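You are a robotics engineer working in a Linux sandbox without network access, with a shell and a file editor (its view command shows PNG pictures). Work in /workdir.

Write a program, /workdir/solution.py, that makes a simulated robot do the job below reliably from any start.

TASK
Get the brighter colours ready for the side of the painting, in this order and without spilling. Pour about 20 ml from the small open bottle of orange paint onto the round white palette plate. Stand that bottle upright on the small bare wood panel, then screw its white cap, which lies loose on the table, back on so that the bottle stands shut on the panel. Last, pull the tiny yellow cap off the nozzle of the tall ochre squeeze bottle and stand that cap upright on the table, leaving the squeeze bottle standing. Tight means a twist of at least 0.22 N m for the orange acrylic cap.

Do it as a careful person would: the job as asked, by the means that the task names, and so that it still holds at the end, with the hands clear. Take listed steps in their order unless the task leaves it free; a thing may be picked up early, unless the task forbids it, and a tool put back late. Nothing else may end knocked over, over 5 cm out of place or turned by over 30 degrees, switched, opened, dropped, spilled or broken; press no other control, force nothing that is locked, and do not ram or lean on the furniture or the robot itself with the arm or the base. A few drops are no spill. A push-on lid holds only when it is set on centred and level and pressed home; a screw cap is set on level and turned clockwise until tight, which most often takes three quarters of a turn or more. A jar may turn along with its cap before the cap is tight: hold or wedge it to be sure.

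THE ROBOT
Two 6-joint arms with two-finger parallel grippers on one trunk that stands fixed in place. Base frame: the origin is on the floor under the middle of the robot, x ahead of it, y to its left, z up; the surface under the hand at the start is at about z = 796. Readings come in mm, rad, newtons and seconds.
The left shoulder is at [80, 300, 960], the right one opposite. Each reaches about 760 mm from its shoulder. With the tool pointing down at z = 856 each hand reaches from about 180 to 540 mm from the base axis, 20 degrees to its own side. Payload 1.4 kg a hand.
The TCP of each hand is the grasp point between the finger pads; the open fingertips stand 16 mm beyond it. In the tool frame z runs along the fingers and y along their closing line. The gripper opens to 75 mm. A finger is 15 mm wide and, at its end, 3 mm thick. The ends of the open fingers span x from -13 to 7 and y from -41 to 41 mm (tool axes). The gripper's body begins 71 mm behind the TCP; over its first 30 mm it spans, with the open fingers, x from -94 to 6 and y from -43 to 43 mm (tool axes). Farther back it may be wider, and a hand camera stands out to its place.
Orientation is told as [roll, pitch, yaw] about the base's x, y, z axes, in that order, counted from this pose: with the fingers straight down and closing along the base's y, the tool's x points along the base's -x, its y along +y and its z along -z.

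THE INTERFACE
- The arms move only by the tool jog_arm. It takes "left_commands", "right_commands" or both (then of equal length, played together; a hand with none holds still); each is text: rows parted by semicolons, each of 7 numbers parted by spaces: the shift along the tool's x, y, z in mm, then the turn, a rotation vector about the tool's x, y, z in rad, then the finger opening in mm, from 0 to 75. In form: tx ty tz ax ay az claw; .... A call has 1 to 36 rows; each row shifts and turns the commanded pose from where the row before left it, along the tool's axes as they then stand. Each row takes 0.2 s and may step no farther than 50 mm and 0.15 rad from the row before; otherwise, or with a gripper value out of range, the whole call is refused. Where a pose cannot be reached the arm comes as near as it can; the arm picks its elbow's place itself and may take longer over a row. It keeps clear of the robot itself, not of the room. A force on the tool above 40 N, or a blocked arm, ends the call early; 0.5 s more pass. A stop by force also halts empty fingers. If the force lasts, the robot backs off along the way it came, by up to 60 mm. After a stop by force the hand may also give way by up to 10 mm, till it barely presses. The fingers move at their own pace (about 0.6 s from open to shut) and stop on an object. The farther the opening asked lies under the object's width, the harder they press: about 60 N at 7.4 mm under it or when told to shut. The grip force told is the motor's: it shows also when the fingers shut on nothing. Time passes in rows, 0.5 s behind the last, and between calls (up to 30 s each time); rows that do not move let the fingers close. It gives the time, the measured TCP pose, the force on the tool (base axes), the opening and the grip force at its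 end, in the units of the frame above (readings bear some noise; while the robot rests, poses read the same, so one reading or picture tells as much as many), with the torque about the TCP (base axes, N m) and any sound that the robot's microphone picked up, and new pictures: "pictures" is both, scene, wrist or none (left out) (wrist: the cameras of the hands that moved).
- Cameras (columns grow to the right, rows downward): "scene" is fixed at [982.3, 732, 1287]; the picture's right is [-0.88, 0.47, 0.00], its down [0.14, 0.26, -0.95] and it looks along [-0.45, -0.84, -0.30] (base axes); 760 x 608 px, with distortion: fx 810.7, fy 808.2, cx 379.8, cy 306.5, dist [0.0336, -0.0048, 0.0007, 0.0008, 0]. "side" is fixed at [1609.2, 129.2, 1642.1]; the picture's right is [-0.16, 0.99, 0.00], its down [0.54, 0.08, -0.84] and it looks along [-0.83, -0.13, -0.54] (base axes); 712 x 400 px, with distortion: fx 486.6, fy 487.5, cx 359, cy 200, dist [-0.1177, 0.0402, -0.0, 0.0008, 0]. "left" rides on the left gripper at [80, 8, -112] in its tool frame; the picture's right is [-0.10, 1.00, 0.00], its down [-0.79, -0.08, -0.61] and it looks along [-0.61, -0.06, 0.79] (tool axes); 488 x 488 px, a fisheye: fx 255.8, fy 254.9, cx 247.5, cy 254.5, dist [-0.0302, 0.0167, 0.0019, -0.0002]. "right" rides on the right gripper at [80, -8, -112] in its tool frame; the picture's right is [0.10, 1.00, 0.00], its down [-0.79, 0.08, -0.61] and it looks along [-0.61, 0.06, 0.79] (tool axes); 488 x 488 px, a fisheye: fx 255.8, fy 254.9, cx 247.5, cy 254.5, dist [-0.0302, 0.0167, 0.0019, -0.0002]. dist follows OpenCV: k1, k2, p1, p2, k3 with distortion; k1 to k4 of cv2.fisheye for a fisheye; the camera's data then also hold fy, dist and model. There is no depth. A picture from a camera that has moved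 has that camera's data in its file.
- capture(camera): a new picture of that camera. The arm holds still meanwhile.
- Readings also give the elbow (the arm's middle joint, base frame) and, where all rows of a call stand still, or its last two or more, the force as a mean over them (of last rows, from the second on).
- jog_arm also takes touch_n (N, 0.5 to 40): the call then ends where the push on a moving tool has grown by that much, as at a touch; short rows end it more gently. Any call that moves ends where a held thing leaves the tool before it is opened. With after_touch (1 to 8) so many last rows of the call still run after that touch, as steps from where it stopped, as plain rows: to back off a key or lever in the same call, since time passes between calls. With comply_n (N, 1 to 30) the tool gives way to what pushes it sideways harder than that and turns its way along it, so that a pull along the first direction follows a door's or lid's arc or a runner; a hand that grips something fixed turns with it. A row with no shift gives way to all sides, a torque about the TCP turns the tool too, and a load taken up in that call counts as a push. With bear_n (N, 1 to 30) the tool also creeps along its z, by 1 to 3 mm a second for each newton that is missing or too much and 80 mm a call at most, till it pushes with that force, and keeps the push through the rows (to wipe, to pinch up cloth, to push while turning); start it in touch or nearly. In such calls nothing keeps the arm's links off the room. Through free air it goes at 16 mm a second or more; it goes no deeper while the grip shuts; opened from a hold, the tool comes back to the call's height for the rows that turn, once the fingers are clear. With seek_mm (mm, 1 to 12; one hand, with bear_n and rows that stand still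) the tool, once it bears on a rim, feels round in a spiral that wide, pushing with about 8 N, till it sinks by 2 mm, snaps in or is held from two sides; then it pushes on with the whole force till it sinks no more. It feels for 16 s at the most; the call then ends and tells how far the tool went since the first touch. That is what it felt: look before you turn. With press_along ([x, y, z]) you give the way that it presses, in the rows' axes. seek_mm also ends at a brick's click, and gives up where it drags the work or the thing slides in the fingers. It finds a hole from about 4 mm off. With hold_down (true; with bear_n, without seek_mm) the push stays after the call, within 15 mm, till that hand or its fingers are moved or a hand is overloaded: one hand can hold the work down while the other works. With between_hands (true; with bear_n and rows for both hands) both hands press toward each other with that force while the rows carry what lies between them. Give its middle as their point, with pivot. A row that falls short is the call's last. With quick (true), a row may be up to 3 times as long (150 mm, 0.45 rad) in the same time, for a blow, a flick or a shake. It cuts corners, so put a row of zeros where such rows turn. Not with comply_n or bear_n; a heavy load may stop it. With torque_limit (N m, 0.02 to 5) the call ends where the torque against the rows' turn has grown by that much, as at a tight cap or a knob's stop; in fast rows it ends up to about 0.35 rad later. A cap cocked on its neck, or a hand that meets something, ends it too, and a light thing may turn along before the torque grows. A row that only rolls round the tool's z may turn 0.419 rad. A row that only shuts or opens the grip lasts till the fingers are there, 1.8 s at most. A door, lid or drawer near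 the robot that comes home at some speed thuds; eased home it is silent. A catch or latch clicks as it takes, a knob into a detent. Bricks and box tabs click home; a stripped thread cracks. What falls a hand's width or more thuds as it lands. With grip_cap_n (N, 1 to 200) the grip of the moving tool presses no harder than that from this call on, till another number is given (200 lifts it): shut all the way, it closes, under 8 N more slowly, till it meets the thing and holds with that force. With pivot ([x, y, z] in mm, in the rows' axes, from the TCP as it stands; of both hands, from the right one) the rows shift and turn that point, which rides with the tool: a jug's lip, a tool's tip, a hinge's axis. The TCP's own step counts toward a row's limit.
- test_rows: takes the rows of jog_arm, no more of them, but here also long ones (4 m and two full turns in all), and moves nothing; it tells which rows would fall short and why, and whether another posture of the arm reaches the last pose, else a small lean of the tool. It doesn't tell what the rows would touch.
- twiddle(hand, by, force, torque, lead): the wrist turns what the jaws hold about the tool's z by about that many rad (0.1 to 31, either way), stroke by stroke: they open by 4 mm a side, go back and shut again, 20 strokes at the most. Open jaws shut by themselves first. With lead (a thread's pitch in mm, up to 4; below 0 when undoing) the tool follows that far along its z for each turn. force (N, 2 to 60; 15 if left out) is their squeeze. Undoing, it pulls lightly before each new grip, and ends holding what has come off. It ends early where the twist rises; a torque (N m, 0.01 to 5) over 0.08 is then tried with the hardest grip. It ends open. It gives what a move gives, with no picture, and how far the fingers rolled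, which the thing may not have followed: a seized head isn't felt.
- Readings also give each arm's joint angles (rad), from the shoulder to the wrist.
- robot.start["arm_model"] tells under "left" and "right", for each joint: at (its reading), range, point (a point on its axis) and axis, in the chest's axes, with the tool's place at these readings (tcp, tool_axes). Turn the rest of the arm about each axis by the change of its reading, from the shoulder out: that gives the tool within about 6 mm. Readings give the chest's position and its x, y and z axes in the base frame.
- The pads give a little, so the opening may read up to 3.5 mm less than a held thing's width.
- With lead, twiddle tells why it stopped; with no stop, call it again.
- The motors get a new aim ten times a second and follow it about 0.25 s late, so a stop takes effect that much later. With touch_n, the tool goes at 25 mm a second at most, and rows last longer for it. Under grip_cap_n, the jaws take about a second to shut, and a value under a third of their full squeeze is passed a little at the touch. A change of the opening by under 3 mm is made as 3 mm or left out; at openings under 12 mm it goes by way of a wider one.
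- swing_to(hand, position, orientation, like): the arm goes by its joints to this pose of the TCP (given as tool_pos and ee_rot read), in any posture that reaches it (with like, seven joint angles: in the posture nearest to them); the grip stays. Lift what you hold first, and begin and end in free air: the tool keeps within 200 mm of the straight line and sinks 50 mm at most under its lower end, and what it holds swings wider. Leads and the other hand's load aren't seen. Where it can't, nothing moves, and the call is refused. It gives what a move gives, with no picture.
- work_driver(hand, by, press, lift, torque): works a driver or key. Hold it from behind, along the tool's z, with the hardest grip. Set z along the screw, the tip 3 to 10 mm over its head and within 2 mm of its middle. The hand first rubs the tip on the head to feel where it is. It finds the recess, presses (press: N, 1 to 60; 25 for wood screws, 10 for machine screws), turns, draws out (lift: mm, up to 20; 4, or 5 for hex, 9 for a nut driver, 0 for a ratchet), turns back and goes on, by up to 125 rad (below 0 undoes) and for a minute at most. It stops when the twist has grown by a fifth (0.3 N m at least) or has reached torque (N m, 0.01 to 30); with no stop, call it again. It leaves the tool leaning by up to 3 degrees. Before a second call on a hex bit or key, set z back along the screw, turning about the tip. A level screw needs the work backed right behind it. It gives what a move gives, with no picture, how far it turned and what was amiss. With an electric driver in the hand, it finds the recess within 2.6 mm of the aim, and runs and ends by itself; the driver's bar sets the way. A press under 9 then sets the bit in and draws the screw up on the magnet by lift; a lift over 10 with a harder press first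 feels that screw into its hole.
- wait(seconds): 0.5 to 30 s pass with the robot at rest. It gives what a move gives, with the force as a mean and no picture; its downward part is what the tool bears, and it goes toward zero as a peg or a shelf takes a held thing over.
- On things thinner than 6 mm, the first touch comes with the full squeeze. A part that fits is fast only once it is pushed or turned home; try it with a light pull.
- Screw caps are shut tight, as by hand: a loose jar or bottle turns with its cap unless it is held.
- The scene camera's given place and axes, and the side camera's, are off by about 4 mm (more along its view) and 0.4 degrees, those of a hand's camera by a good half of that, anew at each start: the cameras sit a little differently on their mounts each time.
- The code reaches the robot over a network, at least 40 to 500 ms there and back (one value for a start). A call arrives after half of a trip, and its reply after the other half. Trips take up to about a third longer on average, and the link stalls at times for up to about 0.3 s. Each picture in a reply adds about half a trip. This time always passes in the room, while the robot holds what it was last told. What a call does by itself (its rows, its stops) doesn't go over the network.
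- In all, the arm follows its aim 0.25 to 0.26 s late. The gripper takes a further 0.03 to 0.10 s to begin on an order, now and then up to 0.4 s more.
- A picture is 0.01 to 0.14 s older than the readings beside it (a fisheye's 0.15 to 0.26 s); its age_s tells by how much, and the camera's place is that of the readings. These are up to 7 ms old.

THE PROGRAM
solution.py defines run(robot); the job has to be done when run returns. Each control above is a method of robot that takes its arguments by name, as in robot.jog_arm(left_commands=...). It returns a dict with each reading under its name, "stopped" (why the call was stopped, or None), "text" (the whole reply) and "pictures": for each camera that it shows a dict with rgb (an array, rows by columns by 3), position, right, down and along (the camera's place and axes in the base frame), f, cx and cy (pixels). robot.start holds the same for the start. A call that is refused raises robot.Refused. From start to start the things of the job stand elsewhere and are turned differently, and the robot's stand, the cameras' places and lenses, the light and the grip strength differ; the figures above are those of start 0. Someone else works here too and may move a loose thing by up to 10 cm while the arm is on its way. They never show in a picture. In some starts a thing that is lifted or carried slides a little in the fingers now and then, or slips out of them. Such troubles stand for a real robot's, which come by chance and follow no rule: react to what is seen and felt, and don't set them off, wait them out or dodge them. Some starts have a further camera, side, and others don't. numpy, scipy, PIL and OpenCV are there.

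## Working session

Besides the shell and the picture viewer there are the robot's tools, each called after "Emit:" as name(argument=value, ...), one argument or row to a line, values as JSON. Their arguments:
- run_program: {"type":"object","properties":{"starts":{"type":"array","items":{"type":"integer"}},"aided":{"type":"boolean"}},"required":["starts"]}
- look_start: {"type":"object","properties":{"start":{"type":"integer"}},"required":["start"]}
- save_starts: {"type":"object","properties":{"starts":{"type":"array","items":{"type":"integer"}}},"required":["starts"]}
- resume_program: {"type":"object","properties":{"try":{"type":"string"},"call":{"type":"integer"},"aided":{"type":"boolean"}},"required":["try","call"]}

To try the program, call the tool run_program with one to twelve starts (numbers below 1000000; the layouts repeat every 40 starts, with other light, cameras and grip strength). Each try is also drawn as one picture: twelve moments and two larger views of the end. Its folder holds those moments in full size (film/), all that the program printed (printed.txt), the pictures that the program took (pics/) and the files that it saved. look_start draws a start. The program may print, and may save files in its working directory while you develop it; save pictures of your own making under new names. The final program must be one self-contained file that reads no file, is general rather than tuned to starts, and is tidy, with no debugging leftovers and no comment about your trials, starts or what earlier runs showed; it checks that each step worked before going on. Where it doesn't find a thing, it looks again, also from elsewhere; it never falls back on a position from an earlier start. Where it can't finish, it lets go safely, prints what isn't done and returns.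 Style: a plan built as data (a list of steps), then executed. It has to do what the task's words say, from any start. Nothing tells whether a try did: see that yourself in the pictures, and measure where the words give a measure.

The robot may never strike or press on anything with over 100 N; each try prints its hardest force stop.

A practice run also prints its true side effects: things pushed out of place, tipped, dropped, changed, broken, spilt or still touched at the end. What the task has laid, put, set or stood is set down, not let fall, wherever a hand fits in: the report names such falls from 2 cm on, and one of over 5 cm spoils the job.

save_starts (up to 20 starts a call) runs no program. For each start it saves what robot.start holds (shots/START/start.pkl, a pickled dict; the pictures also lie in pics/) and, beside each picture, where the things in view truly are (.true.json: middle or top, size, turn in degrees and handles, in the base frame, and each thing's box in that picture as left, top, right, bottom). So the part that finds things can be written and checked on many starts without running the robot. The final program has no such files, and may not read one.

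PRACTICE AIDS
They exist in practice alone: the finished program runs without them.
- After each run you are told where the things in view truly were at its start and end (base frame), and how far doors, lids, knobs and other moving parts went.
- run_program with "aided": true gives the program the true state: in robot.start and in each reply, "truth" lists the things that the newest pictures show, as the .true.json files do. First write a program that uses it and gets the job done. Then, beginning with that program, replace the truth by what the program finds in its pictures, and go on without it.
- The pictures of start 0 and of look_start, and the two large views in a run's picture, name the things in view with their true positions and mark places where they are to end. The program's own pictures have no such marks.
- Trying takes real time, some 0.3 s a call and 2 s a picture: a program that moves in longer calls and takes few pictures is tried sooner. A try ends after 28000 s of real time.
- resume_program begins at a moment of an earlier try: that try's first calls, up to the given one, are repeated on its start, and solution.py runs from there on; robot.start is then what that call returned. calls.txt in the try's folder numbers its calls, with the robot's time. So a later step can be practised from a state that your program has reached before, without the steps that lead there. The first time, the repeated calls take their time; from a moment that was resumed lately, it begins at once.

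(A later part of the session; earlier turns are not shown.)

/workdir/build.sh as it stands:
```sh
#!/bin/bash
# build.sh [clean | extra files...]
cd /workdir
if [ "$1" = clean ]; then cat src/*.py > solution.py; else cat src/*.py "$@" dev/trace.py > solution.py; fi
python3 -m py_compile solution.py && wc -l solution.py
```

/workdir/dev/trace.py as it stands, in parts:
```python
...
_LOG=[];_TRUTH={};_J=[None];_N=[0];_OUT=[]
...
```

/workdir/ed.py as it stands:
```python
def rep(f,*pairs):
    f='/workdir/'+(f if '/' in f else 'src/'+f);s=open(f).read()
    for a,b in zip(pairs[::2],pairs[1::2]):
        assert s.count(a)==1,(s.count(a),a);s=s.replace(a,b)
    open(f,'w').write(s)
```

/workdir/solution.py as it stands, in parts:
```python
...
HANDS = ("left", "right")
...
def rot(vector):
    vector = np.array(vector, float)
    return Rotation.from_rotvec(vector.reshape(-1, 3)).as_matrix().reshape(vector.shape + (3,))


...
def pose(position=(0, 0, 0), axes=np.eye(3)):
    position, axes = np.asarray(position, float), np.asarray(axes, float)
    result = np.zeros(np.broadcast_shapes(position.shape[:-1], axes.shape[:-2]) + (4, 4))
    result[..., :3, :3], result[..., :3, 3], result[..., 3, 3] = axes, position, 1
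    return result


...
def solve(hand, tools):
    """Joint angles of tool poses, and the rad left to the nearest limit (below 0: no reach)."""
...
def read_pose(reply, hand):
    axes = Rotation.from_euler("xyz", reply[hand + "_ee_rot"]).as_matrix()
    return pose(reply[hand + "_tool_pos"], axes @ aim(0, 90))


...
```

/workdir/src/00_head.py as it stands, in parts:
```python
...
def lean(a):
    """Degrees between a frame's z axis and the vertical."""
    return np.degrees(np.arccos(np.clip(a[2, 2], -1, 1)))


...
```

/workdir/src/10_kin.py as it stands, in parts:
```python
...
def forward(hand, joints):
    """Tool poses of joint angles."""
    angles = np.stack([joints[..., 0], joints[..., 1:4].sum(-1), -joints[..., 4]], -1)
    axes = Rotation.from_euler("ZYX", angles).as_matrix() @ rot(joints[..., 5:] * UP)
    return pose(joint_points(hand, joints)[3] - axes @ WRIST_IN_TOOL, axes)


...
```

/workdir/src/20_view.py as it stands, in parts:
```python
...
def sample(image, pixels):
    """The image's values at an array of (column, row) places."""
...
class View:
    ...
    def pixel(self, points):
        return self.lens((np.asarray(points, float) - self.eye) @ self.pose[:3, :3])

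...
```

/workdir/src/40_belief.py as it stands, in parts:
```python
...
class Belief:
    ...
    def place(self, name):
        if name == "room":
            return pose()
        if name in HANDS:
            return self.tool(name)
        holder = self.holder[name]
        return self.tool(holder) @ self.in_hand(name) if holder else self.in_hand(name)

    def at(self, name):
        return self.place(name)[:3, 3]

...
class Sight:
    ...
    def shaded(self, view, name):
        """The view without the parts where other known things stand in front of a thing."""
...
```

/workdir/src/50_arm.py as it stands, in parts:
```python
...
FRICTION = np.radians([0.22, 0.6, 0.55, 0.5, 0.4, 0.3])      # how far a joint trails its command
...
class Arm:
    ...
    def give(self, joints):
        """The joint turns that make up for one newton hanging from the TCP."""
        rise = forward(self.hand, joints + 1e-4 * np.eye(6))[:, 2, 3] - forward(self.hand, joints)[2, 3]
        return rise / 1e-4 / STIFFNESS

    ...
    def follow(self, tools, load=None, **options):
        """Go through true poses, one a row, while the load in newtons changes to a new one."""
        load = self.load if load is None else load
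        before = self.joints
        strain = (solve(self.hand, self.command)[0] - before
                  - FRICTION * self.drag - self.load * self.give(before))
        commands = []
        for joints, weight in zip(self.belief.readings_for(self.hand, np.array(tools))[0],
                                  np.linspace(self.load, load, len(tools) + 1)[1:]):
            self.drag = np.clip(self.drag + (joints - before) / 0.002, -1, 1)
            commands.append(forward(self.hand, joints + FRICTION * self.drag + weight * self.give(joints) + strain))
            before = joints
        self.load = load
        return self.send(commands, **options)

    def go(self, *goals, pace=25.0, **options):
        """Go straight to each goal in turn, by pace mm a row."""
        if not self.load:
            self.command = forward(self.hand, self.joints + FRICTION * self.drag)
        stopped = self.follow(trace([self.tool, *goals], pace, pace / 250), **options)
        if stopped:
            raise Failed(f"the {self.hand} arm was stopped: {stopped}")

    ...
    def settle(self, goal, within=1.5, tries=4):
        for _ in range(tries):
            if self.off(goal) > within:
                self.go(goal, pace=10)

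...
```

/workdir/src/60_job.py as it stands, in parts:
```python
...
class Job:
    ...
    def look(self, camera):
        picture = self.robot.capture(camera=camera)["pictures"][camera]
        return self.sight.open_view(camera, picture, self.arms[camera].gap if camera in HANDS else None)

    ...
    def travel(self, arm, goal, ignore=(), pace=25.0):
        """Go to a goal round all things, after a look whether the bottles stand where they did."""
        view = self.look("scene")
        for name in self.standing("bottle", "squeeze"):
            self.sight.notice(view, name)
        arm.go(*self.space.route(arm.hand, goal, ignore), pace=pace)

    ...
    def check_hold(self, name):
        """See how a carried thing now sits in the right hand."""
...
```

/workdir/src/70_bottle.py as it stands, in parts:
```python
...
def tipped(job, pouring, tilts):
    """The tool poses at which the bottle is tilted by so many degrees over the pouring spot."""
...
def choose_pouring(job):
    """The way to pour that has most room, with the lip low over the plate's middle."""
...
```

```bash
cd /workdir && cat src/60_job.py src/70_bottle.py src/90_run.py dev/trace.py core.py fake.py
```

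```text
# ---------------------------------------------------------------- the robot at work

# Poses from which the right hand's camera overlooks the table: position, heading, dip.
LOOKOUTS = [((400, -270, 1080), 0, 60), ((420, -130, 1060), -25, 50), ((440, -340, 1060), 15, 72),
            ((470, -170, 1080), -50, 55), ((380, -100, 1080), 20, 60), ((520, -180, 1100), -20, 45),
            ((350, -200, 1100), -30, 70)]


class Job:
    """The robot, what it knows, and the moves and looks that all steps share."""

    def __init__(self, robot):
        self.robot, self.belief = robot, Belief()
        self.sight = Sight(self.belief)
        self.arms = {hand: Arm(robot, hand, self.belief) for hand in HANDS}
        self.left, self.right = self.arms["left"], self.arms["right"]
        self.space = Space(self.belief, self.arms)
        self.fixed = [name for name in ("scene", "side") if name in robot.start["pictures"]]

    def look(self, camera):
        picture = self.robot.capture(camera=camera)["pictures"][camera]
        return self.sight.open_view(camera, picture, self.arms[camera].gap if camera in HANDS else None)

    def standing(self, *names):
        return [name for name in names if not self.belief.holder.get(name)]

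    def travel(self, arm, goal, ignore=(), pace=25.0):
        """Go to a goal round all things, after a look whether the bottles stand where they did."""
        view = self.look("scene")
        for name in self.standing("bottle", "squeeze"):
            self.sight.notice(view, name)
        arm.go(*self.space.route(arm.hand, goal, ignore), pace=pace)

    def lookouts(self):
        """Go to each free lookout in turn and give the view from there."""
        for position, heading, dip in LOOKOUTS:
            tool = pose(position, aim(heading, dip))
            if self.space.room("right", tool) > 35:
                self.travel(self.right, tool)
                yield self.look("right")

    def find(self, name):
        """Find a thing that is not where it was: from here, then from the lookouts."""
        for camera in ["right", *self.fixed]:
            if self.sight.notice(self.look(camera), name):
                return
        if not any(self.sight.notice(view, name) for view in self.lookouts()):
            raise Failed(f"the {name} was not found")

    def merits(self, arm, ways, enough=40, **rules):
        """For ways (lists of tool poses): their room up to enough, and a bit for ease of reach."""
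        margin = self.belief.readings_for(arm.hand, ways)[1].min(1)
        room, reached = margin * 400 - 100, margin > 0
        if reached.any():
            room[reached] = self.space.room(arm.hand, ways[reached], **rules).min(1)
        return np.minimum(room, enough) + 0.05 * np.minimum(room, 100) + 10 * np.minimum(margin, 0.4)

    def best(self, arm, ways, costs, purpose, **rules):
        """The index of the way with most merit after its cost."""
        merits = self.merits(arm, np.array(ways), **rules)
        index = np.argmax(merits - costs)
        if merits[index] < -5:
            raise Failed(f"there is no room to {purpose}")
        return index

    def approach(self, arm, name, way, within):
        """Go along the poses that way() gives for a thing, with a look at each.

        If the thing is gone from its place, back out and return False.
        """
        passed = []
        for stage in range(len(way())):
            arm.go(way()[stage], pace=12)
            for _ in range(3):
                before = self.belief.at(name)
                there = self.sight.notice(self.look(arm.hand), name)
                if not there or np.linalg.norm(self.belief.at(name) - before) > 15:
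                    if passed:
                        arm.go(*passed[::-1], pace=12)
                    return False
                if stage < len(way()) - 1 or arm.off(way()[stage]) < within:
                    break
                arm.settle(way()[stage], within / 2)
            passed.append(arm.tool)
        return True

    def check_hold(self, name):
        """See how a carried thing now sits in the right hand."""
        if self.right.gap < 1.4 * THINGS[name].shape.radius:
            raise Failed(f"the {name} slipped out of the fingers")
        view = self.look("right")
        for sigma in (spread(0.5, 0.5), spread([4, 0.5, 4], [1, 5, 1]), spread([8, 0.5, 8], [2, 12, 2])):
            self.belief.loosen(name, sigma)
            if self.sight.track(view, name):
                return


def survey(job):
    """Find all things, and calibrate the right arm on the way."""
    names = [name for name in THINGS if name != "tip"]
    views = [job.sight.open_view(camera, job.robot.start["pictures"][camera], OPEN)
             for camera in [*job.fixed, *HANDS]]
    for view in views:
        if view.name != "left":
            for name in names:
                if view.name == "right" or name != "cap":
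                    job.sight.notice(view, name)
    job.right.go(shifted(job.right.tool, 90 * UP - 20 * level(0)))
    for count, view in enumerate(job.lookouts(), 1):
        for name in names:
            job.sight.notice(view, name)
        if count >= 3 and job.sight.sure >= set(names):
            break
    missing = {"bottle", "squeeze", "plate", "panel", "cap"} - job.sight.sure
    if missing:
        raise Failed("not found: " + ", ".join(sorted(missing)))


# ---------------------------------------------------------------- the orange bottle

GRIP_HEIGHT, GRIP_DIP, BOTTLE_FORCE, BOTTLE_WEIGHT = 82.0, 16.0, 45, 1.4
LIP_RADIUS = 11.8


def side_way(foot, heading):
    """Tool poses that lead from the side onto the bottle standing at foot."""
    grasp = pose(foot + GRIP_HEIGHT * UP, aim(heading, GRIP_DIP))
    return [shifted(grasp, up * UP - back * level(heading)) for back, up in ((75, 35), (50, 8), (0, 0))]


def foot_of(job, name):
    return job.belief.at(name) - UP * THINGS[name].shape.height / 2


def clasp_bottle(job, arm):
    """Close a hand round the standing bottle, looking all the way whether it is still there."""
    for _ in range(4):
        foot = foot_of(job, "bottle")
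        headings = range(-100, 101, 5)
        heading = headings[job.best(arm, [side_way(foot, heading) for heading in headings], 0 * np.array(headings),
                                    "reach the bottle", opening=OPEN, ignore=("table", "bottle"))]
        job.travel(arm, side_way(foot, heading)[0])
        if job.approach(arm, "bottle", lambda: side_way(foot_of(job, "bottle"), heading), 2.0):
            arm.grip(0, BOTTLE_FORCE)
            if 42 < arm.gap < 52:
                return
            arm.grip(OPEN)
            arm.go(*side_way(foot, heading)[1::-1])
        job.find("bottle")
    raise Failed("the fingers did not close on the bottle")


def take_bottle(job):
    arm = job.right
    clasp_bottle(job, arm)
    job.belief.put("bottle", job.belief.place("bottle"), spread(2, 1.5), "right")
    arm.go(shifted(arm.tool, 25 * UP), shifted(arm.tool, 70 * UP), pace=12, load=BOTTLE_WEIGHT)
    job.check_hold("bottle")


def upright(job, name, heading):
    """The axes that a carried thing has when it is upright and the tool points along a heading."""
    along = job.belief.in_hand(name)[2, :3]
    return rot(UP * (np.radians(heading) - np.arctan2(along[1], along[0])))


def stood(job, name, foot, heading):
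    """The tool pose at which a carried thing stands upright on foot."""
    place = pose(foot + UP * THINGS[name].shape.height / 2, upright(job, name, heading))
    return place @ inverse(job.belief.in_hand(name))


Pouring = namedtuple("Pouring", "lip heading toward")


def tipped(job, pouring, tilts):
    """The tool poses at which the bottle is tilted by so many degrees over the pouring spot."""
    tilts = np.radians(np.array(tilts, float))
    toward = level(pouring.toward)
    turn = rot(tilts[:, None] * np.cross(UP, toward))
    hanging = BOTTLE.height * np.cos(tilts) + (BOTTLE.radius - LIP_RADIUS) * np.sin(tilts)
    lips = pouring.lip + np.maximum(TABLE_Z + 60 + hanging - pouring.lip[2], 0)[:, None] * UP
    middles = lips - turn @ (UP * BOTTLE.height / 2 + LIP_RADIUS * toward)
    return pose(middles, turn @ upright(job, "bottle", pouring.heading)) @ inverse(job.belief.in_hand("bottle"))


def choose_pouring(job):
    """The way to pour that has most room, with the lip low over the plate's middle."""
    plate, random = job.belief.at("plate"), job.space.random
    # A trial is the lip's offset from the plate, the tool's heading, and the turn from it to the pour.
    trials = random.uniform([-45, -45, 45, -100, -130], [45, 45, 115, 100, 130], (4000, 5))
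    for scatter in (10, 6, 3, 0):
        trials = trials[(np.hypot(*trials[:, :2].T) < 50) & (trials[:, 2] > 45) & (trials[:, 2] < 125)
                        & (np.abs(trials[:, 4]) > 35)]
        pourings = [Pouring(plate + trial[:3], trial[3], trial[3] + trial[4]) for trial in trials]
        ways = np.array([tipped(job, pouring, (45, 70, 98)) for pouring in pourings])
        costs = 0.15 * np.hypot(*trials[:, :2].T) + 0.2 * trials[:, 2] + 0.1 * np.abs(np.abs(trials[:, 4]) - 90)
        if not scatter:
            return pourings[job.best(job.right, ways, costs, "pour", enough=28)]
        leaders = trials[np.argsort(-job.merits(job.right, ways, enough=28) + costs)[:25]]
        trials = np.vstack([leaders, np.repeat(leaders, 20, 0) + random.normal(0, scatter, (500, 5))])


PLAN = [
    ("find the things", survey, {}),
]


def run(robot):
    job = Job(robot)
    for index, (title, step, arguments) in enumerate(PLAN):
        try:
            step(job, **arguments)
        except (Failed, robot.Refused) as error:
            print(f"Could not {title}: {error}.")
            print("Not done:", "; ".join(later for later, _, _ in PLAN[index:]))
            return
    print("All done.")


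# ======== practice only ========
import pickle as _pk, threading as _th, os as _os, sys as _sys, faulthandler as _fh, time as _tm, traceback as _tb, copy as _cp
np.set_printoptions(suppress=True,precision=1,linewidth=200)
_NAMES={'bottle':'orange acrylic bottle','squeeze':'yellow paint squeeze bottle','cap':'orange acrylic cap','panel':'bare wood panel','plate':'palette plate','roll':'paper towel roll','tip':'nozzle cap','pail':'water pail'}
_LOG=[];_TRUTH={};_J=[None];_N=[0];_OUT=[]
def _p(*a): _OUT.append(' '.join(str(x) for x in a))
class _Spy:
    def __init__(s,r): s._r=r;s.start=r.start;s.Refused=r.Refused;s._note('start',{},r.start)
    def _note(s,k,kw,r):
        for t in r.get('truth',[]) or []: _TRUTH[t['name']]=t
        r=dict(r)
        if 'pictures' in r: r['pictures']={n:{**p,'rgb':cv2.imencode('.png',p['rgb'])[1]} for n,p in r['pictures'].items()}
        _LOG.append(('call',k,kw,r))
    def __getattr__(s,k):
        def f(**kw):
            r=getattr(s._r,k)(**kw);_N[0]+=1;s._note(k,kw,r);return r
        return f
def _wrap(cls,name,after):
    f=getattr(cls,name)
    def g(self,*a,**k):
        r=f(self,*a,**k);after(self,r,*a,**k);return r
    setattr(cls,name,g)
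def _a_send(s,r,*a,**k):
    qc=solve(s.hand,s.command)[0];_LOG.append(('send',s.hand,qc,s.joints,s.drag.copy(),s.load,r))
    _p(' #%d'%_N[0],s.hand[0],'t',s.reply['time'],'tcp',s.tool[:3,3],'cmd-q',np.degrees(qc-s.joints),'gap',s.gap,'F',s.reply[s.hand+'_wrist_force'],'M',s.reply[s.hand+'_wrist_torque'],{a:b for a,b in k.items() if a!='rest'} or '',r or '')
_wrap(Arm,'send',_a_send)
def _a_go(s,r,*g,**k): _OUT[-1]+=' off %s'%(difference(g[-1],s.tool)*[1,1,1,57.3,57.3,57.3])
_wrap(Arm,'go',_a_go)
_fuse=Belief.fuse
def _fuse2(s,view,name,fit,floor,gate=25.):
    m=difference(fit.pose,s.seen(view,name))*[1,1,1,57.3,57.3,57.3];r=_fuse(s,view,name,fit,floor,gate)
    _p('   fuse #%d'%_N[0],view.name,name,'share %.2f n %d'%(fit.share,fit.count),m,'' if r else 'REJECTED');_LOG.append(('fuse',_N[0],view.name,name,fit,r));return r
Belief.fuse=_fuse2
def _a_notice(s,r,view,name):
    if not r:_p('   notice #%d'%_N[0],view.name,name,'no',[(round(o.weight,2),o.fit.pose[:2,3].round().tolist()) for o in s.sightings[name] if o.view is view])
_wrap(Sight,'notice',_a_notice)
_wrap(Belief,'put',lambda s,r,name,place,*a,**k:_p('   put',name,place[:3,3],a[1:] or k))
_wrap(Space,'route',lambda s,r,*a,**k:_p('   route',[x[:3,3].round().tolist() for x in r]))
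_init=Job.__init__
def _init2(s,r): _J[0]=s;_init(s,r)
Job.__init__=_init2
def _errors():
    b=_J[0].belief;o=[]
    for n in b.base:
        t=_TRUTH.get(_NAMES.get(n))
        if t and 'centre' in t: o.append('%s %s'%(n,(b.at(n)-t['centre']).round().astype(int).tolist()))
    return ' '.join(o)
def _stepper(title,step):
    def f(job,**k):
        st={a:v for a,v in vars(job).items() if a not in('robot','arms','left','right','space','sight')}
        arms={h:{a:v for a,v in vars(m).items() if a not in('robot','belief','reply')} for h,m in job.arms.items()}
        _LOG.append(('state',title,_N[0],_pk.dumps(({a:(vars(v) if a=='belief' else v) for a,v in st.items()},arms,set(job.sight.sure)))))
        _p('==',title,'call',_N[0]);t=_tm.time();c=_N[0]
        try: return step(job,**k)
        except Failed as e: _p('FAILED',e);print('  failed:',title,'-',e,'(call %d)'%_N[0]);raise
        finally:
            _p('-- err',_errors(),'| %.0fs'%(_tm.time()-t),*[h[0]+str(np.degrees(job.belief.part(h+' joints'))) for h in HANDS])
    return f
PLAN=[(p[0],_stepper(*p[:2]),*p[2:]) for p in PLAN]
_run=run
def _save():
    open('trace.txt','w').write('\n'.join(_OUT)+'\n');_pk.dump([tuple(tuple(v) if isinstance(v,Fit) else v for v in e) for e in _LOG],open('log.pkl','wb'))
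def run(robot,_limit=2400):
    def bark():
        print('WATCHDOG',flush=True);_save();_fh.dump_traceback(file=_sys.__stderr__);_os._exit(3)
    for x in(_LOG,_OUT,_TRUTH):x.clear()
    _N[0]=0;tm=_th.Timer(_limit,bark);tm.daemon=True;tm.start()
    try: _run(_Spy(robot))
    except Exception: print(_tb.format_exc()[-1200:]);_p(_tb.format_exc())
    finally: tm.cancel();_save()
import glob,pickle,json,time,sys
for _f in sorted(glob.glob('/workdir/src/*.py')): exec(compile(open(_f).read(),_f,'exec'))
from mont import mont
from plot import Plot
np.set_printoptions(suppress=True,precision=2,linewidth=170)
def bgr(a): return np.ascontiguousarray(a[...,::-1])
def T0(s):
    T={}
    for f in glob.glob(f'/workdir/shots/{s}/pics/*.true.json'):
        for t in json.load(open(f))['things']: T[t['name']]=t
    return T
def shot(s): return pickle.load(open(f'/workdir/shots/{s}/start.pkl','rb'))
def draw(im,view,shape,place,col=(0,255,0),k=1,o=(0,0)):
    for u in view.pixel(shape.outline(place,view.eye)[0]): cv2.circle(im,tuple(np.round(((u-o)*k+(k-1)/2)*16).astype(int).tolist()),12,col,-1,cv2.LINE_AA,4)
def crop(view,c,half,k,fits=()):
    u=np.round(view.pixel(c)).astype(int)-half;im=cv2.warpAffine(bgr(view.rgb),np.array([[k,0,-u[0]*k+(k-1)/2],[0,k,-u[1]*k+(k-1)/2]],float),(int(2*half*k),)*2,flags=cv2.INTER_CUBIC)
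    for i,(sh,pl) in enumerate(fits): draw(im,view,sh,pl,[(0,255,0),(255,0,255),(255,255,0)][i%3],k,u)
    return im
NAMES={'bottle':'orange acrylic bottle','squeeze':'yellow paint squeeze bottle','cap':'orange acrylic cap','panel':'bare wood panel','plate':'palette plate','roll':'paper towel roll'}
def ideal(s):
    "a Job whose belief holds the truth"
    class R: start=shot(s)
    j=Job(R);t=T0(s)
    for n,k in THINGS.items():
        if n=='tip':continue
        c=np.array(t[NAMES[n]]['centre']) if n!='pail' else np.array(t['palette plate']['centre'])+([50,-196,40] if s!=24 else [-196,-50,40])
        j.belief.put(n,pose([c[0],c[1],k.floor+k.shape.height/2],rot(UP*np.radians(t[NAMES[n]]['yaw'] if n=='panel' else 0))),spread(3 if n not in('roll','pail') else 10,1));j.sight.sure.add(n)
    return j
def setarm(j,h,T,gap=None):
    a=j.arms[h];a.joints=solve(h,T)[0];j.belief.moved(h,a.joints)
    if gap:a.gap=gap
"dry run: integrates rows, returns start pictures"
import sys,os
from core import *
class Fake:
    class Refused(Exception):pass
    def __init__(s,n):
        s.start=shot(n);s.start['truth']=list(T0(n).values());s.T={h:read_pose(s.start,h) for h in HANDS};s.n=0;s.r=dict(s.start);s.r['stopped']=None
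    def jog_arm(s,**k):
        s.n+=1
        for h in s.T:
            for row in k.get(h+'_commands','').split(';'):
                if row.strip():
                    v=np.array(row.split(),float);s.T[h]=s.T[h]@pose(v[:3],rot(v[3:6]));s.r[h+'_finger_gap']=v[6]
            s.r[h+'_tool_pos']=list(s.T[h][:3,3]);s.r[h+'_ee_rot']=list(Rotation.from_matrix(s.T[h][:3,:3]@aim(0,90).T).as_euler('xyz'))
        return dict(s.r)
    def __getattr__(s,k): return lambda **kw:dict(s.r)
if __name__=='__main__':
    src=open('/workdir/solution.py').read();os.makedirs('/tmp/fk',exist_ok=True);os.chdir('/tmp/fk')
    for n in sys.argv[1:]:
        g={'__name__':'sol'};exec(compile(src,'/workdir/solution.py','exec'),g);t=time.time();f=Fake(int(n));g['run'](f);print(n,'calls',f.n,time.time()-t)
```

View /workdir/start0/pics/000_scene.png

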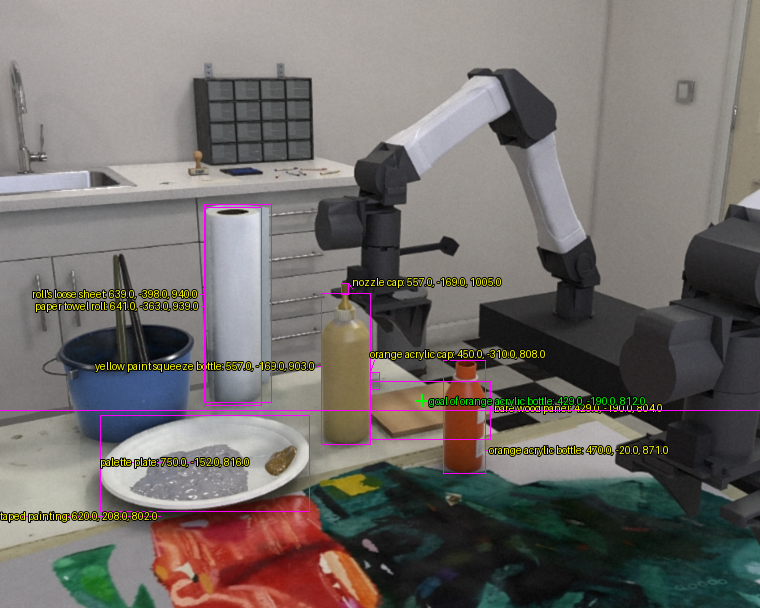

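```bash
cd /workdir && ls runs runs/008_start6 runs/008_start6/* | head -80; cat ed.py mont.py plot.py; cat runs/008_start6/trace.txt | head -70
```

```text
runs/008_start6/calls.txt
runs/008_start6/film.png
runs/008_start6/log.pkl
runs/008_start6/printed.txt
runs/008_start6/solution.py
runs/008_start6/trace.txt

runs:
003_start32
004_start1
005_start1
006_start1
006_start12
006_start32
006_start7
007_start1
007_start12
007_start32
007_start7
008_start15
008_start2
008_start24
008_start25
008_start33
008_start38
008_start6
008_start9

runs/008_start6:
calls.txt
film
film.png
log.pkl
pics
printed.txt
solution.py
trace.txt

runs/008_start6/film:
00_0s.png
01_0s.png
02_7s.png
03_7s.png
04_7s.png
05_7s.png
06_11s.png
07_11s.png
08_15s.png
09_15s.png
10_19s.png
11_19s.png

runs/008_start6/pics:
000_left.json
000_left.png
000_right.json
000_right.png
000_scene.json
000_scene.png
000_side.json
000_side.png
003_scene.json
003_scene.png
005_right.json
005_right.png
006_scene.json
006_scene.png
008_right.json
008_right.png
009_scene.json
009_scene.png
011_right.json
011_right.png
def rep(f,*pairs):
    f='/workdir/'+(f if '/' in f else 'src/'+f);s=open(f).read()
    for a,b in zip(pairs[::2],pairs[1::2]):
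        assert s.count(a)==1,(s.count(a),a);s=s.replace(a,b)
    open(f,'w').write(s)
import cv2,numpy as np,sys
def mont(files,cols,out,scale=1,labels=None):
    ims=[cv2.imread(f) if isinstance(f,str) else f for f in files]
    h=max(i.shape[0] for i in ims);w=max(i.shape[1] for i in ims)
    rows=(len(ims)+cols-1)//cols
    M=np.zeros((rows*h,cols*w,3),np.uint8)
    for k,i in enumerate(ims):
        r,c=divmod(k,cols);M[r*h:r*h+i.shape[0],c*w:c*w+i.shape[1]]=i
        if labels: cv2.putText(M,str(labels[k]),(c*w+5,r*h+int(18/min(scale,1))),0,0.6/min(scale,1),(0,255,255),2)
    cv2.imwrite(out,cv2.resize(M,None,fx=scale,fy=scale,interpolation=cv2.INTER_AREA if scale<1 else cv2.INTER_CUBIC))
import numpy as np,cv2
class Plot:
    def __init__(s,x,y,w=700,h=600,gx=10,gy=10):
        s.x,s.y,s.w,s.h=x,y,w,h;s.im=np.full((h,w,3),255,np.uint8)
        for v in np.arange(np.ceil(x[0]/gx)*gx,x[1],gx):
            u=int(s.px(v,0)[0]);cv2.line(s.im,(u,0),(u,h),(220,)*3);cv2.putText(s.im,'%g'%round(v,4),(u,h-4),0,.4,(0,0,0))
        for v in np.arange(np.ceil(y[0]/gy)*gy,y[1],gy):
            u=int(s.px(0,v)[1]);cv2.line(s.im,(0,u),(w,u),(220,)*3);cv2.putText(s.im,'%g'%round(v,4),(2,u),0,.4,(0,0,0))
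    def px(s,x,y): return (np.asarray(x)-s.x[0])/(s.x[1]-s.x[0])*s.w,(s.y[1]-np.asarray(y))/(s.y[1]-s.y[0])*s.h
    COL=[(0,0,255),(0,160,0),(255,0,0),(0,0,0),(200,0,200),(0,160,220),(160,160,0),(120,120,120),(0,80,140),(140,60,60)]
    def dots(s,x,y,c=0,r=1,line=False):
        P=np.clip(np.nan_to_num(np.c_[s.px(x,y)]),-9999,9999).astype(int)
        for u in P: cv2.circle(s.im,tuple(map(int,u)),r,s.COL[c%10],-1)
        if line: cv2.polylines(s.im,[P.astype(np.int32)],False,s.COL[c%10],1,cv2.LINE_AA)
== find the things call 0
   fuse #0 left left share 0.99 n 117 [ 0.2  1.9  1.9  0.2 -0.5 -0.1] 
   fuse #0 left room share 0.16 n 65 [ 0.   0.  -0.  -0.6  4.3  1.1] 
   fuse #0 right right share 1.00 n 118 [-0.2  0.1 -0.6  0.  -0.1 -0.1] 
   fuse #0 right room share 0.36 n 126 [ 0.   0.  -0.   0.6  2.7  1.2] 
   put bottle [ 323.7 -153.8  871.5] {}
   fuse #0 scene bottle share 0.99 n 128 [ -9.4   0.9 -13.2   0.1   0.7   0. ] 
   put squeeze [ 561.1 -370.9  905.1] {}
   fuse #0 scene squeeze share 0.91 n 139 [-3.4 -0.2 -3.7 -0.1 -0.9  0. ] 
   put plate [ 744.6 -259.9  827.5] {}
   fuse #0 scene plate share 1.00 n 97 [-0.7  0.  -5.4  1.6  0.2  0. ] 
   notice #0 scene panel no []
   put pail [ 785.  -458.4  856. ] {}
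   fuse #0 scene pail share 0.75 n 77 [-0.4  0.1 -3.9  0.5  0.7 -0.1] 
   put roll [1106.3 -263.8  939.5] {}
   notice #0 scene roll no [(np.float64(0.03), [1106.0, -264.0]), (np.float64(0.02), [481.0, -452.0])]
   fuse #0 side bottle share 0.98 n 128 [ 8.1  1.2 -7.9  1.3 -1.7  0. ] 
   fuse #0 side squeeze share 0.92 n 136 [ 0.8 -3.9 -2.8 -0.6  0.4 -0. ] 
   fuse #0 side plate share 1.00 n 97 [-7.   0.9 -3.1  0.3 -0.2 -0. ] 
   put panel [ 420.4 -301.1  804.5] {}
   fuse #0 side panel share 1.00 n 92 [1.8 2.7 4.7 0.4 0.9 0. ] 
   fuse #0 side pail share 0.86 n 89 [ -0.1 -28.8 -10.7  -0.7   2.3   1.1] 
   put roll [ 628.7 -463.   939.5] {}
   notice #0 side roll no [(np.float64(0.86), [629.0, -463.0]), (np.float64(0.61), [631.0, -456.0]), (np.float64(0.47), [650.0, -404.0]), (np.float64(0.21), [669.0, -312.0])]
   fuse #0 right bottle share 0.80 n 53 [16.6  8.4 -3.7  0.4 -1.2 -0.1] 
   notice #0 right squeeze no []
   notice #0 right plate no []
   fuse #0 right panel share 1.00 n 78 [ 5.1  2.6  2.1  0.2 -0.6  0.9] 
   notice #0 right pail no []
   put roll [ 628.7 -463.   939.5] {}
   notice #0 right roll no []
   put cap [ 463.1 -417.1  808. ] {}
   fuse #0 right cap share 0.85 n 71 [-0.3  0.2 -7.  -1.1 -0.8 -0.2] 
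 #1 r t 6.7 tcp [ 381.5 -306.8  976. ] cmd-q [-0.1 -0.4 -0.7  0.3  0.  -0.1] gap 75.0 F [0.9, -0.2, -2.4] M [0.03, -0.05, 0.04]   off [ 1.1 -0.4 -0.4  0.  -0.3 -0. ]
   fuse #2 scene bottle share 0.99 n 128 [-7.8  0.8 -3.5  0.4  1.2  0.2] 
   fuse #2 scene squeeze share 0.88 n 134 [-9.6 -0.8 -4.7  0.1 -1.4 -0.1] 
   route [[400.0, -270.0, 1080.0]]
 #3 r t 9.3 tcp [ 402.4 -270.6 1081.6] cmd-q [ 0.4 -0.5 -0.5  0.1 -0.6  0.5] gap 75.0 F [-3.4, -1.4, -3.7] M [-0.01, -0.01, 0.0]   off [-2.4  0.6 -1.6 -0.1  0.6 -0. ]
   fuse #4 right right share 0.98 n 116 [-0.7  0.  -0.3  0.1 -0.1  0. ] 
   fuse #4 right room share 0.25 n 108 [ 0.   0.   0.  -0.3  1.2 -0.3] 
   fuse #4 right bottle share 0.78 n 61 [ 8.5  2.7 -5.6 -1.7 -1.6 -0.2] 
   fuse #4 right squeeze share 1.00 n 106 [ 2.2  3.9  6.5  0.3 -1.8 -0.3] 
   fuse #4 right plate share 1.00 n 74 [-0.8  3.5  3.8  0.9 -1.  -0.3] 
   fuse #4 right panel share 1.00 n 92 [ 0.8  0.1 -0.7 -0.5  0.1  0.2] 
   notice #4 right pail no []
   put roll [ 636.6 -468.   939.5] {}
   fuse #4 right roll share 0.93 n 68 [ 8.7 -3.8  4.5 -3.9 -3.7  0.8] 
   fuse #4 right cap share 0.92 n 79 [ 1.2 -0.2 -3.  -0.5 -0.8 -0.4] 
   fuse #5 scene bottle share 0.99 n 128 [-7.1  1.2 -3.1  0.6  1.5  0.3] 
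   fuse #5 scene squeeze share 0.89 n 136 [-10.1  -0.9  -5.1   0.3  -1.3  -0.3] 
   route [[420.0, -130.0, 1060.0]]
 #6 r t 13.3 tcp [ 420.2 -129.7 1060. ] cmd-q [ 0.2  0.2 -0.1 -0.2 -0.9  0.2] gap 75.0 F [-5.3, -5.9, -5.0] M [0.11, 0.01, 0.1]   off [-0.2 -0.3  0.  -0.  -0.9 -0.1]
   fuse #7 right right share 0.93 n 110 [ 0.1  0.2 -0.7  0.1 -0.3 -0.1] 
   fuse #7 right room share 0.26 n 105 [ 0.   0.  -0.   0.   1.2 -1.4] 
   notice #7 right bottle no [(np.float64(0.02), [343.0, -148.0])]
   fuse #7 right squeeze share 0.96 n 142 [ 3.5  4.4  2.1 -0.9 -1.9 -0.3] 
   fuse #7 right plate share 1.00 n 93 [-1.6  2.2  0.9  0.3 -0.2 -0.1] 
   fuse #7 right panel share 0.98 n 90 [ 2.5 -5.2 -2.5  2.  -1.7  1.7] 
   fuse #7 right pail share 0.91 n 49 [ 0.9 -7.2  0.2  0.7 -0.1 -0.1] 
   fuse #7 right roll share 0.67 n 33 [ 5.9  4.6 -2.   0.2 -0.1  0. ] 
   fuse #7 right cap share 0.98 n 84 [ 1.4 -1.6 -2.6 -1.  -0.5  0.1] 
   fuse #8 scene bottle share 0.99 n 128 [-5.7  1.5 -2.4  0.6  1.4  0.3] 
   fuse #8 scene squeeze share 0.89 n 136 [-9.  -1.1 -4.3  0.3 -1.1 -0.2] 
   route [[380.0, -100.0, 1080.0]]
 #9 r t 17.8 tcp [ 381.2 -100.3 1079. ] cmd-q [-0.2  0.7 -0.9  0.7  0.8 -0.2] gap 75.0 F [0.2, 0.2, 0.8] M [-0.04, -0.04, -0.04]   off [-1.2  0.3  1.   0.5 -0.1  0.3]
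   fuse #10 right right share 1.00 n 118 [ 0.4 -0.3  0.2  0.2 -0.3 -0. ] 
   fuse #10 right room share 0.22 n 110 [ 0.   0.   0.   1.1 -0.6  0.3] 
   fuse #10 right bottle share 0.84 n 71 [ 3.1 -2.8  3.  -1.1 -2.   0.4] 
   fuse #10 right squeeze share 0.99 n 151 [ 1.4 -2.3 -2.5 -0.1  0.5  0. ] 
   fuse #10 right plate share 1.00 n 95 [-3.5  0.1 -0.8  0.1  0.4  0.2] 
```

```bash
cd /workdir && cat > t8.py <<'E'
from core import *
for run in sys.argv[1:]:
    L=pickle.load(open(f'runs/{run}/log.pkl','rb'))
    T={h:read_pose(L[0][3],h) for h in HANDS}
    print(run)
    for e in L:
        if e[0]=='call' and e[1]=='jog_arm':
            for h in HANDS:
                for row in e[2].get(h+'_commands','').split(';'):
                    if row.strip():
                        v=np.array(row.split(),float);T[h]=T[h]@pose(v[:3],rot(v[3:6]))
        if e[0]=='send':
            h=e[1];print(h,'integrated-q',np.degrees(solve(h,T[h])[0]-e[3]),'mine-q',np.degrees(e[2]-e[3]),'drag',e[4].round(1))
E
python3 t8.py 008_start6 008_start9 008_start25; diff <(sed -n '/class Arm/,/class Space/p' runs/008_start6/solution.py) <(sed -n '/class Arm/,/class Space/p' src/50_arm.py); sed -n 1,12p runs/008_start6/calls.txt | cut -c1-300
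```

```text
008_start6
right integrated-q [-0.12 -0.44 -0.7   0.32  0.01 -0.14] mine-q [-0.12 -0.44 -0.7   0.32  0.01 -0.14] drag [-0.3 -1.  -1.   1.   0.  -0.3]
right integrated-q [ 0.35 -0.46 -0.42 -0.23 -0.54  0.4 ] mine-q [ 0.42 -0.5  -0.53  0.09 -0.56  0.47] drag [ 1. -1. -1. -1. -1.  1.]
right integrated-q [ 0.32  0.42  0.06  0.07 -0.75  0.41] mine-q [ 0.25  0.24 -0.07 -0.22 -0.9   0.22] drag [ 1.  1. -1.  1. -1.  1.]
right integrated-q [-0.05  0.42 -0.2   0.2   0.4  -0.16] mine-q [-0.19  0.65 -0.89  0.7   0.78 -0.25] drag [-1.  1. -1.  1.  1. -1.]
008_start9
right integrated-q [ 0.01 -0.7  -0.38  0.25 -0.06 -0.15] mine-q [ 0.01 -0.7  -0.38  0.25 -0.06 -0.15] drag [-0.5 -1.  -1.   1.  -0.  -0.5]
right integrated-q [ 0.67 -0.67  0.54 -0.41 -0.72  0.49] mine-q [ 0.52 -0.49  0.23 -0.11 -0.63  0.5 ] drag [ 1. -1.  1. -1. -1.  1.]
right integrated-q [ 0.01  0.71 -0.74  0.54 -0.45  0.1 ] mine-q [-0.38  0.57 -0.58  0.31 -0.21 -0.11] drag [ 1.  1. -1.  1. -1.  1.]
right integrated-q [-0.09  0.36 -0.16  0.47  0.18 -0.54] mine-q [ 0.04  0.02  0.54  0.14  0.29 -0.46] drag [-1.  1. -1.  1.  1. -1.]
008_start25
right integrated-q [-0.12 -1.09  0.02 -0.04  0.   -0.16] mine-q [-0.12 -1.09  0.02 -0.04  0.   -0.16] drag [-0.5 -1.  -1.   1.   0.  -0.5]
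right integrated-q [ 0.15 -0.61  0.57 -0.52 -0.41  0.34] mine-q [ 0.11  0.04 -0.18  0.04 -0.35  0.34] drag [ 1. -1.  1. -1. -1.  1.]
right integrated-q [ 0.27  0.7  -0.73  0.61 -0.43  0.71] mine-q [ 0.36  0.67 -0.7   0.6  -0.43  0.67] drag [ 1.  1. -1.  1. -1.  1.]
right integrated-q [-0.18  0.28 -0.24  0.25  0.12 -0.46] mine-q [-0.24  0.29 -0.24  0.41  0.19 -0.8 ] drag [-1.  1. -1.  1.  1. -1.]
1 6.7 s jog_arm
2 7.1 s capture
3 9.3 s jog_arm
4 9.8 s capture
5 10.9 s capture
6 13.3 s jog_arm
7 13.7 s capture
8 15.0 s capture
9 17.8 s jog_arm
10 18.3 s capture
```

```bash
cd /workdir && python3 - <<'E'
from ed import rep
rep('50_arm.py','''        if not self.load:
            self.command = forward(self.hand, self.joints + FRICTION * self.drag)
''','',
'''        strain = (solve(self.hand, self.command)[0] - before
                  - FRICTION * self.drag - self.load * self.give(before))
''','''        strain = (solve(self.hand, self.command)[0] - before
                  - FRICTION * self.drag - self.load * self.give(before)) * (self.load > 0)
''')
E
cat >> src/70_bottle.py <<'E'


def puddle(job, view):
    """The middle and radius of the orange paint on the plate (radius 0: none, or only a stream)."""
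    belief, view = job.belief, job.sight.shaded(view, "plate")
    steps = np.arange(-112, 112.1, 1.0)
    offsets = np.stack(np.meshgrid(steps, steps, [-19.0]), -1)[:, :, 0]
    pixels = view.pixel(belief.at("plate") + offsets)
    orange, clear = sample(view.like["orange"], pixels), sample(view.clear, pixels)
    return orange, clear, sample(view.rgb, pixels)


def pour(job, millilitres):
    arm, pouring = job.right, choose_pouring(job)
    print(pouring, job.belief.at("plate"))
    job.travel(arm, tipped(job, pouring, [0])[0], pace=15)
    job.check_hold("bottle")
    arm.go(*tipped(job, pouring, range(0, 46, 15)), pace=15)
    job.check_hold("bottle")
    arm.settle(tipped(job, pouring, [45])[0], 3)
    tilt, seen = 45, 0
    for _ in range(40):
        tilt += 1 if seen else 2
        arm.follow(tipped(job, pouring, [tilt]))
        view = job.look("scene")
        orange, clear, rgb = puddle(job, view)
        area = (orange * clear).sum()
        print(tilt, round(lean(job.belief.place("bottle")), 1), arm.reply["time"], round(area), _N[0])
        _LOG.append(("puddle", tilt, orange, clear, rgb))
        seen += area > 60
        if area > 3600 or tilt > 105:
            break
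    arm.go(*tipped(job, pouring, [tilt - 6, tilt - 15]), pace=15)
    for _ in range(4):
        view = job.look("scene")
        orange, clear, rgb = puddle(job, view)
        print(round((orange * clear).sum()))
        _LOG.append(("puddle", tilt, orange, clear, rgb))
        job.robot.wait(seconds=2)
    job.look("right")
    arm.go(*tipped(job, pouring, [45, 30, 15, 0]), pace=15)
E
python3 - <<'E'
from ed import rep
rep('90_run.py','''survey, {}),
''','''survey, {}),
    ("take the orange bottle", take_bottle, {}),
    ("pour 20 ml on the plate", pour, {"millilitres": 20}),
''')
E
./build.sh && timeout 300 python3 fake.py 1; tail -5 /tmp/fk/trace.txt
```

```text
1364 solution.py
  failed: take the orange bottle - the fingers did not close on the bottle (call 117)
Could not take the orange bottle: the fingers did not close on the bottle.
Not done: take the orange bottle; pour 20 ml on the plate
1 calls 81 16.24575161933899
 #116 r t 0.0 tcp [442.6 -74.5 924.3] cmd-q [-0. -0. -0.  0.  0. -0.] gap 75.0 F [-0.2, -0.4, -0.6] M [0.01, 0.0, 0.01]   off [ 3.1  1.9 -0.1  0.1 -0.2 -0.2]
   fuse #117 right room share 0.37 n 158 [-0.   0.  -0.  -0.1 -0.  -0.1] 
   fuse #117 right bottle share 0.98 n 85 [-1.4 -1.8  1.6  1.  -1.7  0.1] 
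FAILED the fingers did not close on the bottle
-- err bottle [1, 18, 3] squeeze [-3, 17, 3] plate [-2, 16, 10] panel [4, 18, 1] roll [-20, 22, 0] cap [4, 17, -1] | 7s l[ 0.  -0.2 -0.3 -1.9 -3.7 -0.2] r[ 2.4 -0.7  0.4 -0.5  0.5 -0.3]
```

Emit:
run_program(
  starts=[1,6],
  aided=true,
)

```text
start 1: the program ran to its end; ended at 95 s after 110 calls; force stops 0; side effects: orange acrylic is still touched; picture: runs/009_start1/film.png
truly, at the start (base frame, mm): orange acrylic bottle middle [470.0, -20.0, 871.0], turned -90.0 degrees; palette plate middle [750.0, -152.0, 816.0], turned -90.0 degrees; bare wood panel middle [465.0, -189.0, 804.0], turned -162.0 degrees; yellow paint squeeze bottle middle [605.0, -262.0, 903.0], turned -90.0 degrees; orange acrylic cap middle [450.0, -310.0, 808.0], turned -90.0 degrees; green flat brush middle [402.0, 407.0, 810.0], turned 28.0 degrees; nozzle cap middle [605.0, -262.0, 1005.0], turned -90.0 degrees; taped painting middle [620.0, 208.0, 802.0], turned -92.0 degrees; paper towel roll middle [641.0, -363.0, 939.0], turned -90.0 degrees; roll's loose sheet middle [639.0, -398.0, 940.0], its own corners [[682.0, -357.0, 801.0], [586.0, -388.0, 800.0], [577.0, -379.0, 1076.0], [676.0, -346.0, 1078.0]], 7% lying open; black pencil middle [555.0, 538.0, 804.0], turned 4.0 degrees; red tube plug middle [496.0, 596.0, 810.0], turned 12.0 degrees; clear brush guard middle [567.0, 582.0, 806.0], turned 13.0 degrees; gesso jar lid middle [438.0, 638.0, 829.0], turned -90.0 degrees; gesso jar middle [438.0, 638.0, 816.0], turned -90.0 degrees; brown pointed brush middle [573.0, 614.0, 808.0], turned -168.0 degrees
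truly, at the end (base frame, mm): orange acrylic bottle middle [749.0, -141.0, 921.0], turned 171.0 degrees; palette plate middle [750.0, -152.0, 816.0], turned -90.0 degrees; bare wood panel middle [465.0, -189.0, 804.0], turned -162.0 degrees; yellow paint squeeze bottle middle [605.0, -262.0, 903.0], turned -90.0 degrees; green flat brush middle [402.0, 407.0, 810.0], turned 28.0 degrees; nozzle cap middle [605.0, -262.0, 1005.0], turned -90.0 degrees; water pail middle [800.0, -348.0, 856.0], turned -90.0 degrees; paper towel roll middle [641.0, -363.0, 939.0], turned -90.0 degrees; pail's wire loop middle [895.0, -343.0, 898.0], turned to -0.0 degrees (shut 0.0, open 85.0); taped painting middle [620.0, 208.0, 802.0], turned -92.0 degrees; wide wash brush middle [795.0, -405.0, 901.0], turned 80.0 degrees; black flat brush middle [772.0, -401.0, 902.0], turned 87.0 degrees; roll's loose sheet middle [639.0, -398.0, 940.0], its own corners [[682.0, -357.0, 801.0], [586.0, -388.0, 800.0], [577.0, -379.0, 1076.0], [676.0, -346.0, 1078.0]], 7% lying open; black pencil middle [555.0, 538.0, 804.0], turned 4.0 degrees; red tube plug middle [496.0, 596.0, 810.0], turned 12.0 degrees; glue bottle cap middle [1000.0, -350.0, 929.0], turned -90.0 degrees
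truly, parts that move: pail's wire loop turns from 0 (shut) to 85 (open) degrees: -0 at the start, -0 to -0 on the way, -0 at the end; teal spray bottle trigger turns from 0 (shut) to 18 (open) degrees: -0 at the start, -0 to -0 on the way, -0 at the end
Pouring(lip=array([ 748.9, -148.9,  910.8]), heading=np.float64(-24.75332445470108), toward=np.float64(-111.58704520154058)) [ 752.9 -149.1  825. ]
47 47.1 40.5 3141 29
48 48.5 41.6 3146 31
49 49.1 42.6 3161 33
50 49.7 43.6 3172 35
51 51.0 44.7 3152 37
52 52.1 45.7 3187 39
53 53.2 46.7 3182 41
54 53.7 47.7 3165 43
55 55.1 48.8 3149 45
56 56.0 49.8 3156 47
57 57.3 50.8 3182 49
58 58.0 51.8 3214 51
59 58.7 52.8 3166 53
60 60.0 53.9 3223 55
61 61.1 54.9 3206 57
62 62.0 56.0 3302 59
63 62.9 57.0 3274 61
64 63.8 58.0 3284 63
65 65.0 59.0 3291 65
66 66.0 60.1 3293 67
67 67.0 61.1 3283 69
68 68.3 62.1 3286 71
69 68.6 63.1 3298 73
70 70.2 64.2 3329 75
71 71.2 65.2 3290 77
72 71.9 66.4 3285 79
73 72.8 67.4 3323 81
74 74.0 68.5 3350 83
75 75.3 69.5 3377 85
76 76.1 70.5 3317 87
77 76.6 71.6 3351 89
78 78.1 72.7 3328 91
79 78.8 73.8 3360 93
80 79.8 74.8 3373 95
81 81.0 75.8 3423 97
82 82.2 76.8 3713 99
3298
3303
3283
3239
All done.

start 6: the program ran to its end; ended at 146 s after 114 calls; force stops 0; side effects: orange acrylic is still touched; picture: runs/009_start6/film.png
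truly, at the start (base frame, mm): orange acrylic bottle middle [335.0, -144.0, 871.0], turned -24.0 degrees; palette plate middle [750.0, -252.0, 816.0], turned -90.0 degrees; bare wood panel middle [426.0, -292.0, 804.0], turned -90.0 degrees; yellow paint squeeze bottle middle [570.0, -361.0, 903.0], turned -74.0 degrees; green flat brush middle [402.0, 307.0, 810.0], turned 28.0 degrees; orange acrylic cap middle [450.0, -410.0, 808.0], turned -90.0 degrees; nozzle cap middle [570.0, -361.0, 1005.0], turned -74.0 degrees; black pencil middle [555.0, 438.0, 804.0], turned 4.0 degrees; red tube plug middle [496.0, 496.0, 810.0], turned 12.0 degrees; gesso jar lid middle [438.0, 538.0, 829.0], turned -90.0 degrees; gesso jar middle [438.0, 538.0, 816.0], turned -90.0 degrees; clear brush guard middle [567.0, 482.0, 806.0], turned 13.0 degrees; brown pointed brush middle [573.0, 514.0, 808.0], turned -168.0 degrees; clear brush tube middle [571.0, 513.0, 810.0], turned 12.0 degrees; pink eraser middle [525.0, 554.0, 806.0], turned -76.0 degrees; paper towel roll middle [641.0, -463.0, 939.0], turned -90.0 degrees
truly, at the end (base frame, mm): orange acrylic bottle middle [757.0, -242.0, 934.0], turned -116.0 degrees; palette plate middle [750.0, -252.0, 816.0], turned -90.0 degrees; bare wood panel middle [426.0, -292.0, 804.0], turned -90.0 degrees; yellow paint squeeze bottle middle [570.0, -361.0, 903.0], turned -74.0 degrees; green flat brush middle [402.0, 307.0, 810.0], turned 28.0 degrees; black pencil middle [555.0, 438.0, 804.0], turned 4.0 degrees; nozzle cap middle [570.0, -361.0, 1005.0], turned -74.0 degrees; red tube plug middle [496.0, 496.0, 810.0], turned 12.0 degrees; water pail middle [800.0, -448.0, 856.0], turned -90.0 degrees; gesso jar lid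 middle [438.0, 538.0, 829.0], turned -90.0 degrees; paper towel roll middle [641.0, -463.0, 939.0], turned -90.0 degrees; pail's wire loop middle [895.0, -443.0, 898.0], turned to -0.0 degrees (shut 0.0, open 85.0); gesso jar middle [438.0, 538.0, 816.0], turned -90.0 degrees; wide wash brush middle [795.0, -505.0, 901.0], turned 80.0 degrees; black flat brush middle [772.0, -501.0, 902.0], turned 87.0 degrees; clear brush guard middle [567.0, 482.0, 806.0], turned 13.0 degrees
truly, parts that move: pail's wire loop turns from 0 (shut) to 85 (open) degrees: -0 at the start, -0 to -0 on the way, -0 at the end
Pouring(lip=array([ 758.5, -249.1,  910. ]), heading=np.float64(-16.057911574826438), toward=np.float64(-102.41493064725374)) [ 757.7 -248.9  824.5]
47 47.6 57.9 785 33
48 47.5 59.7 789 35
49 48.9 61.6 801 37
50 50.0 63.4 801 39
51 51.3 65.2 794 41
52 52.1 67.1 801 43
53 52.9 68.9 804 45
54 53.7 70.7 801 47
55 55.2 72.6 797 49
56 56.0 74.4 804 51
57 56.8 76.3 794 53
58 58.1 78.1 794 55
59 59.2 79.9 793 57
60 59.7 81.8 797 59
61 61.0 83.7 797 61
62 62.0 85.5 806 63
63 62.8 87.4 794 65
64 64.3 89.3 795 67
65 64.7 91.2 796 69
66 66.1 93.0 795 71
67 66.7 94.8 798 73
68 68.2 96.8 803 75
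69 69.0 98.5 796 77
70 70.1 100.5 790 79
71 71.0 102.4 791 81
72 71.9 104.2 792 83
73 73.3 106.1 804 85
74 74.0 107.9 793 87
75 74.8 109.8 797 89
76 75.9 111.7 801 91
77 77.1 113.5 963 93
78 78.0 115.3 1355 95
79 79.0 117.2 1982 97
80 80.0 119.0 2706 99
81 81.2 120.9 3523 101
82 82.1 122.7 4411 103
5318
5400
5377
5357
All done.
```

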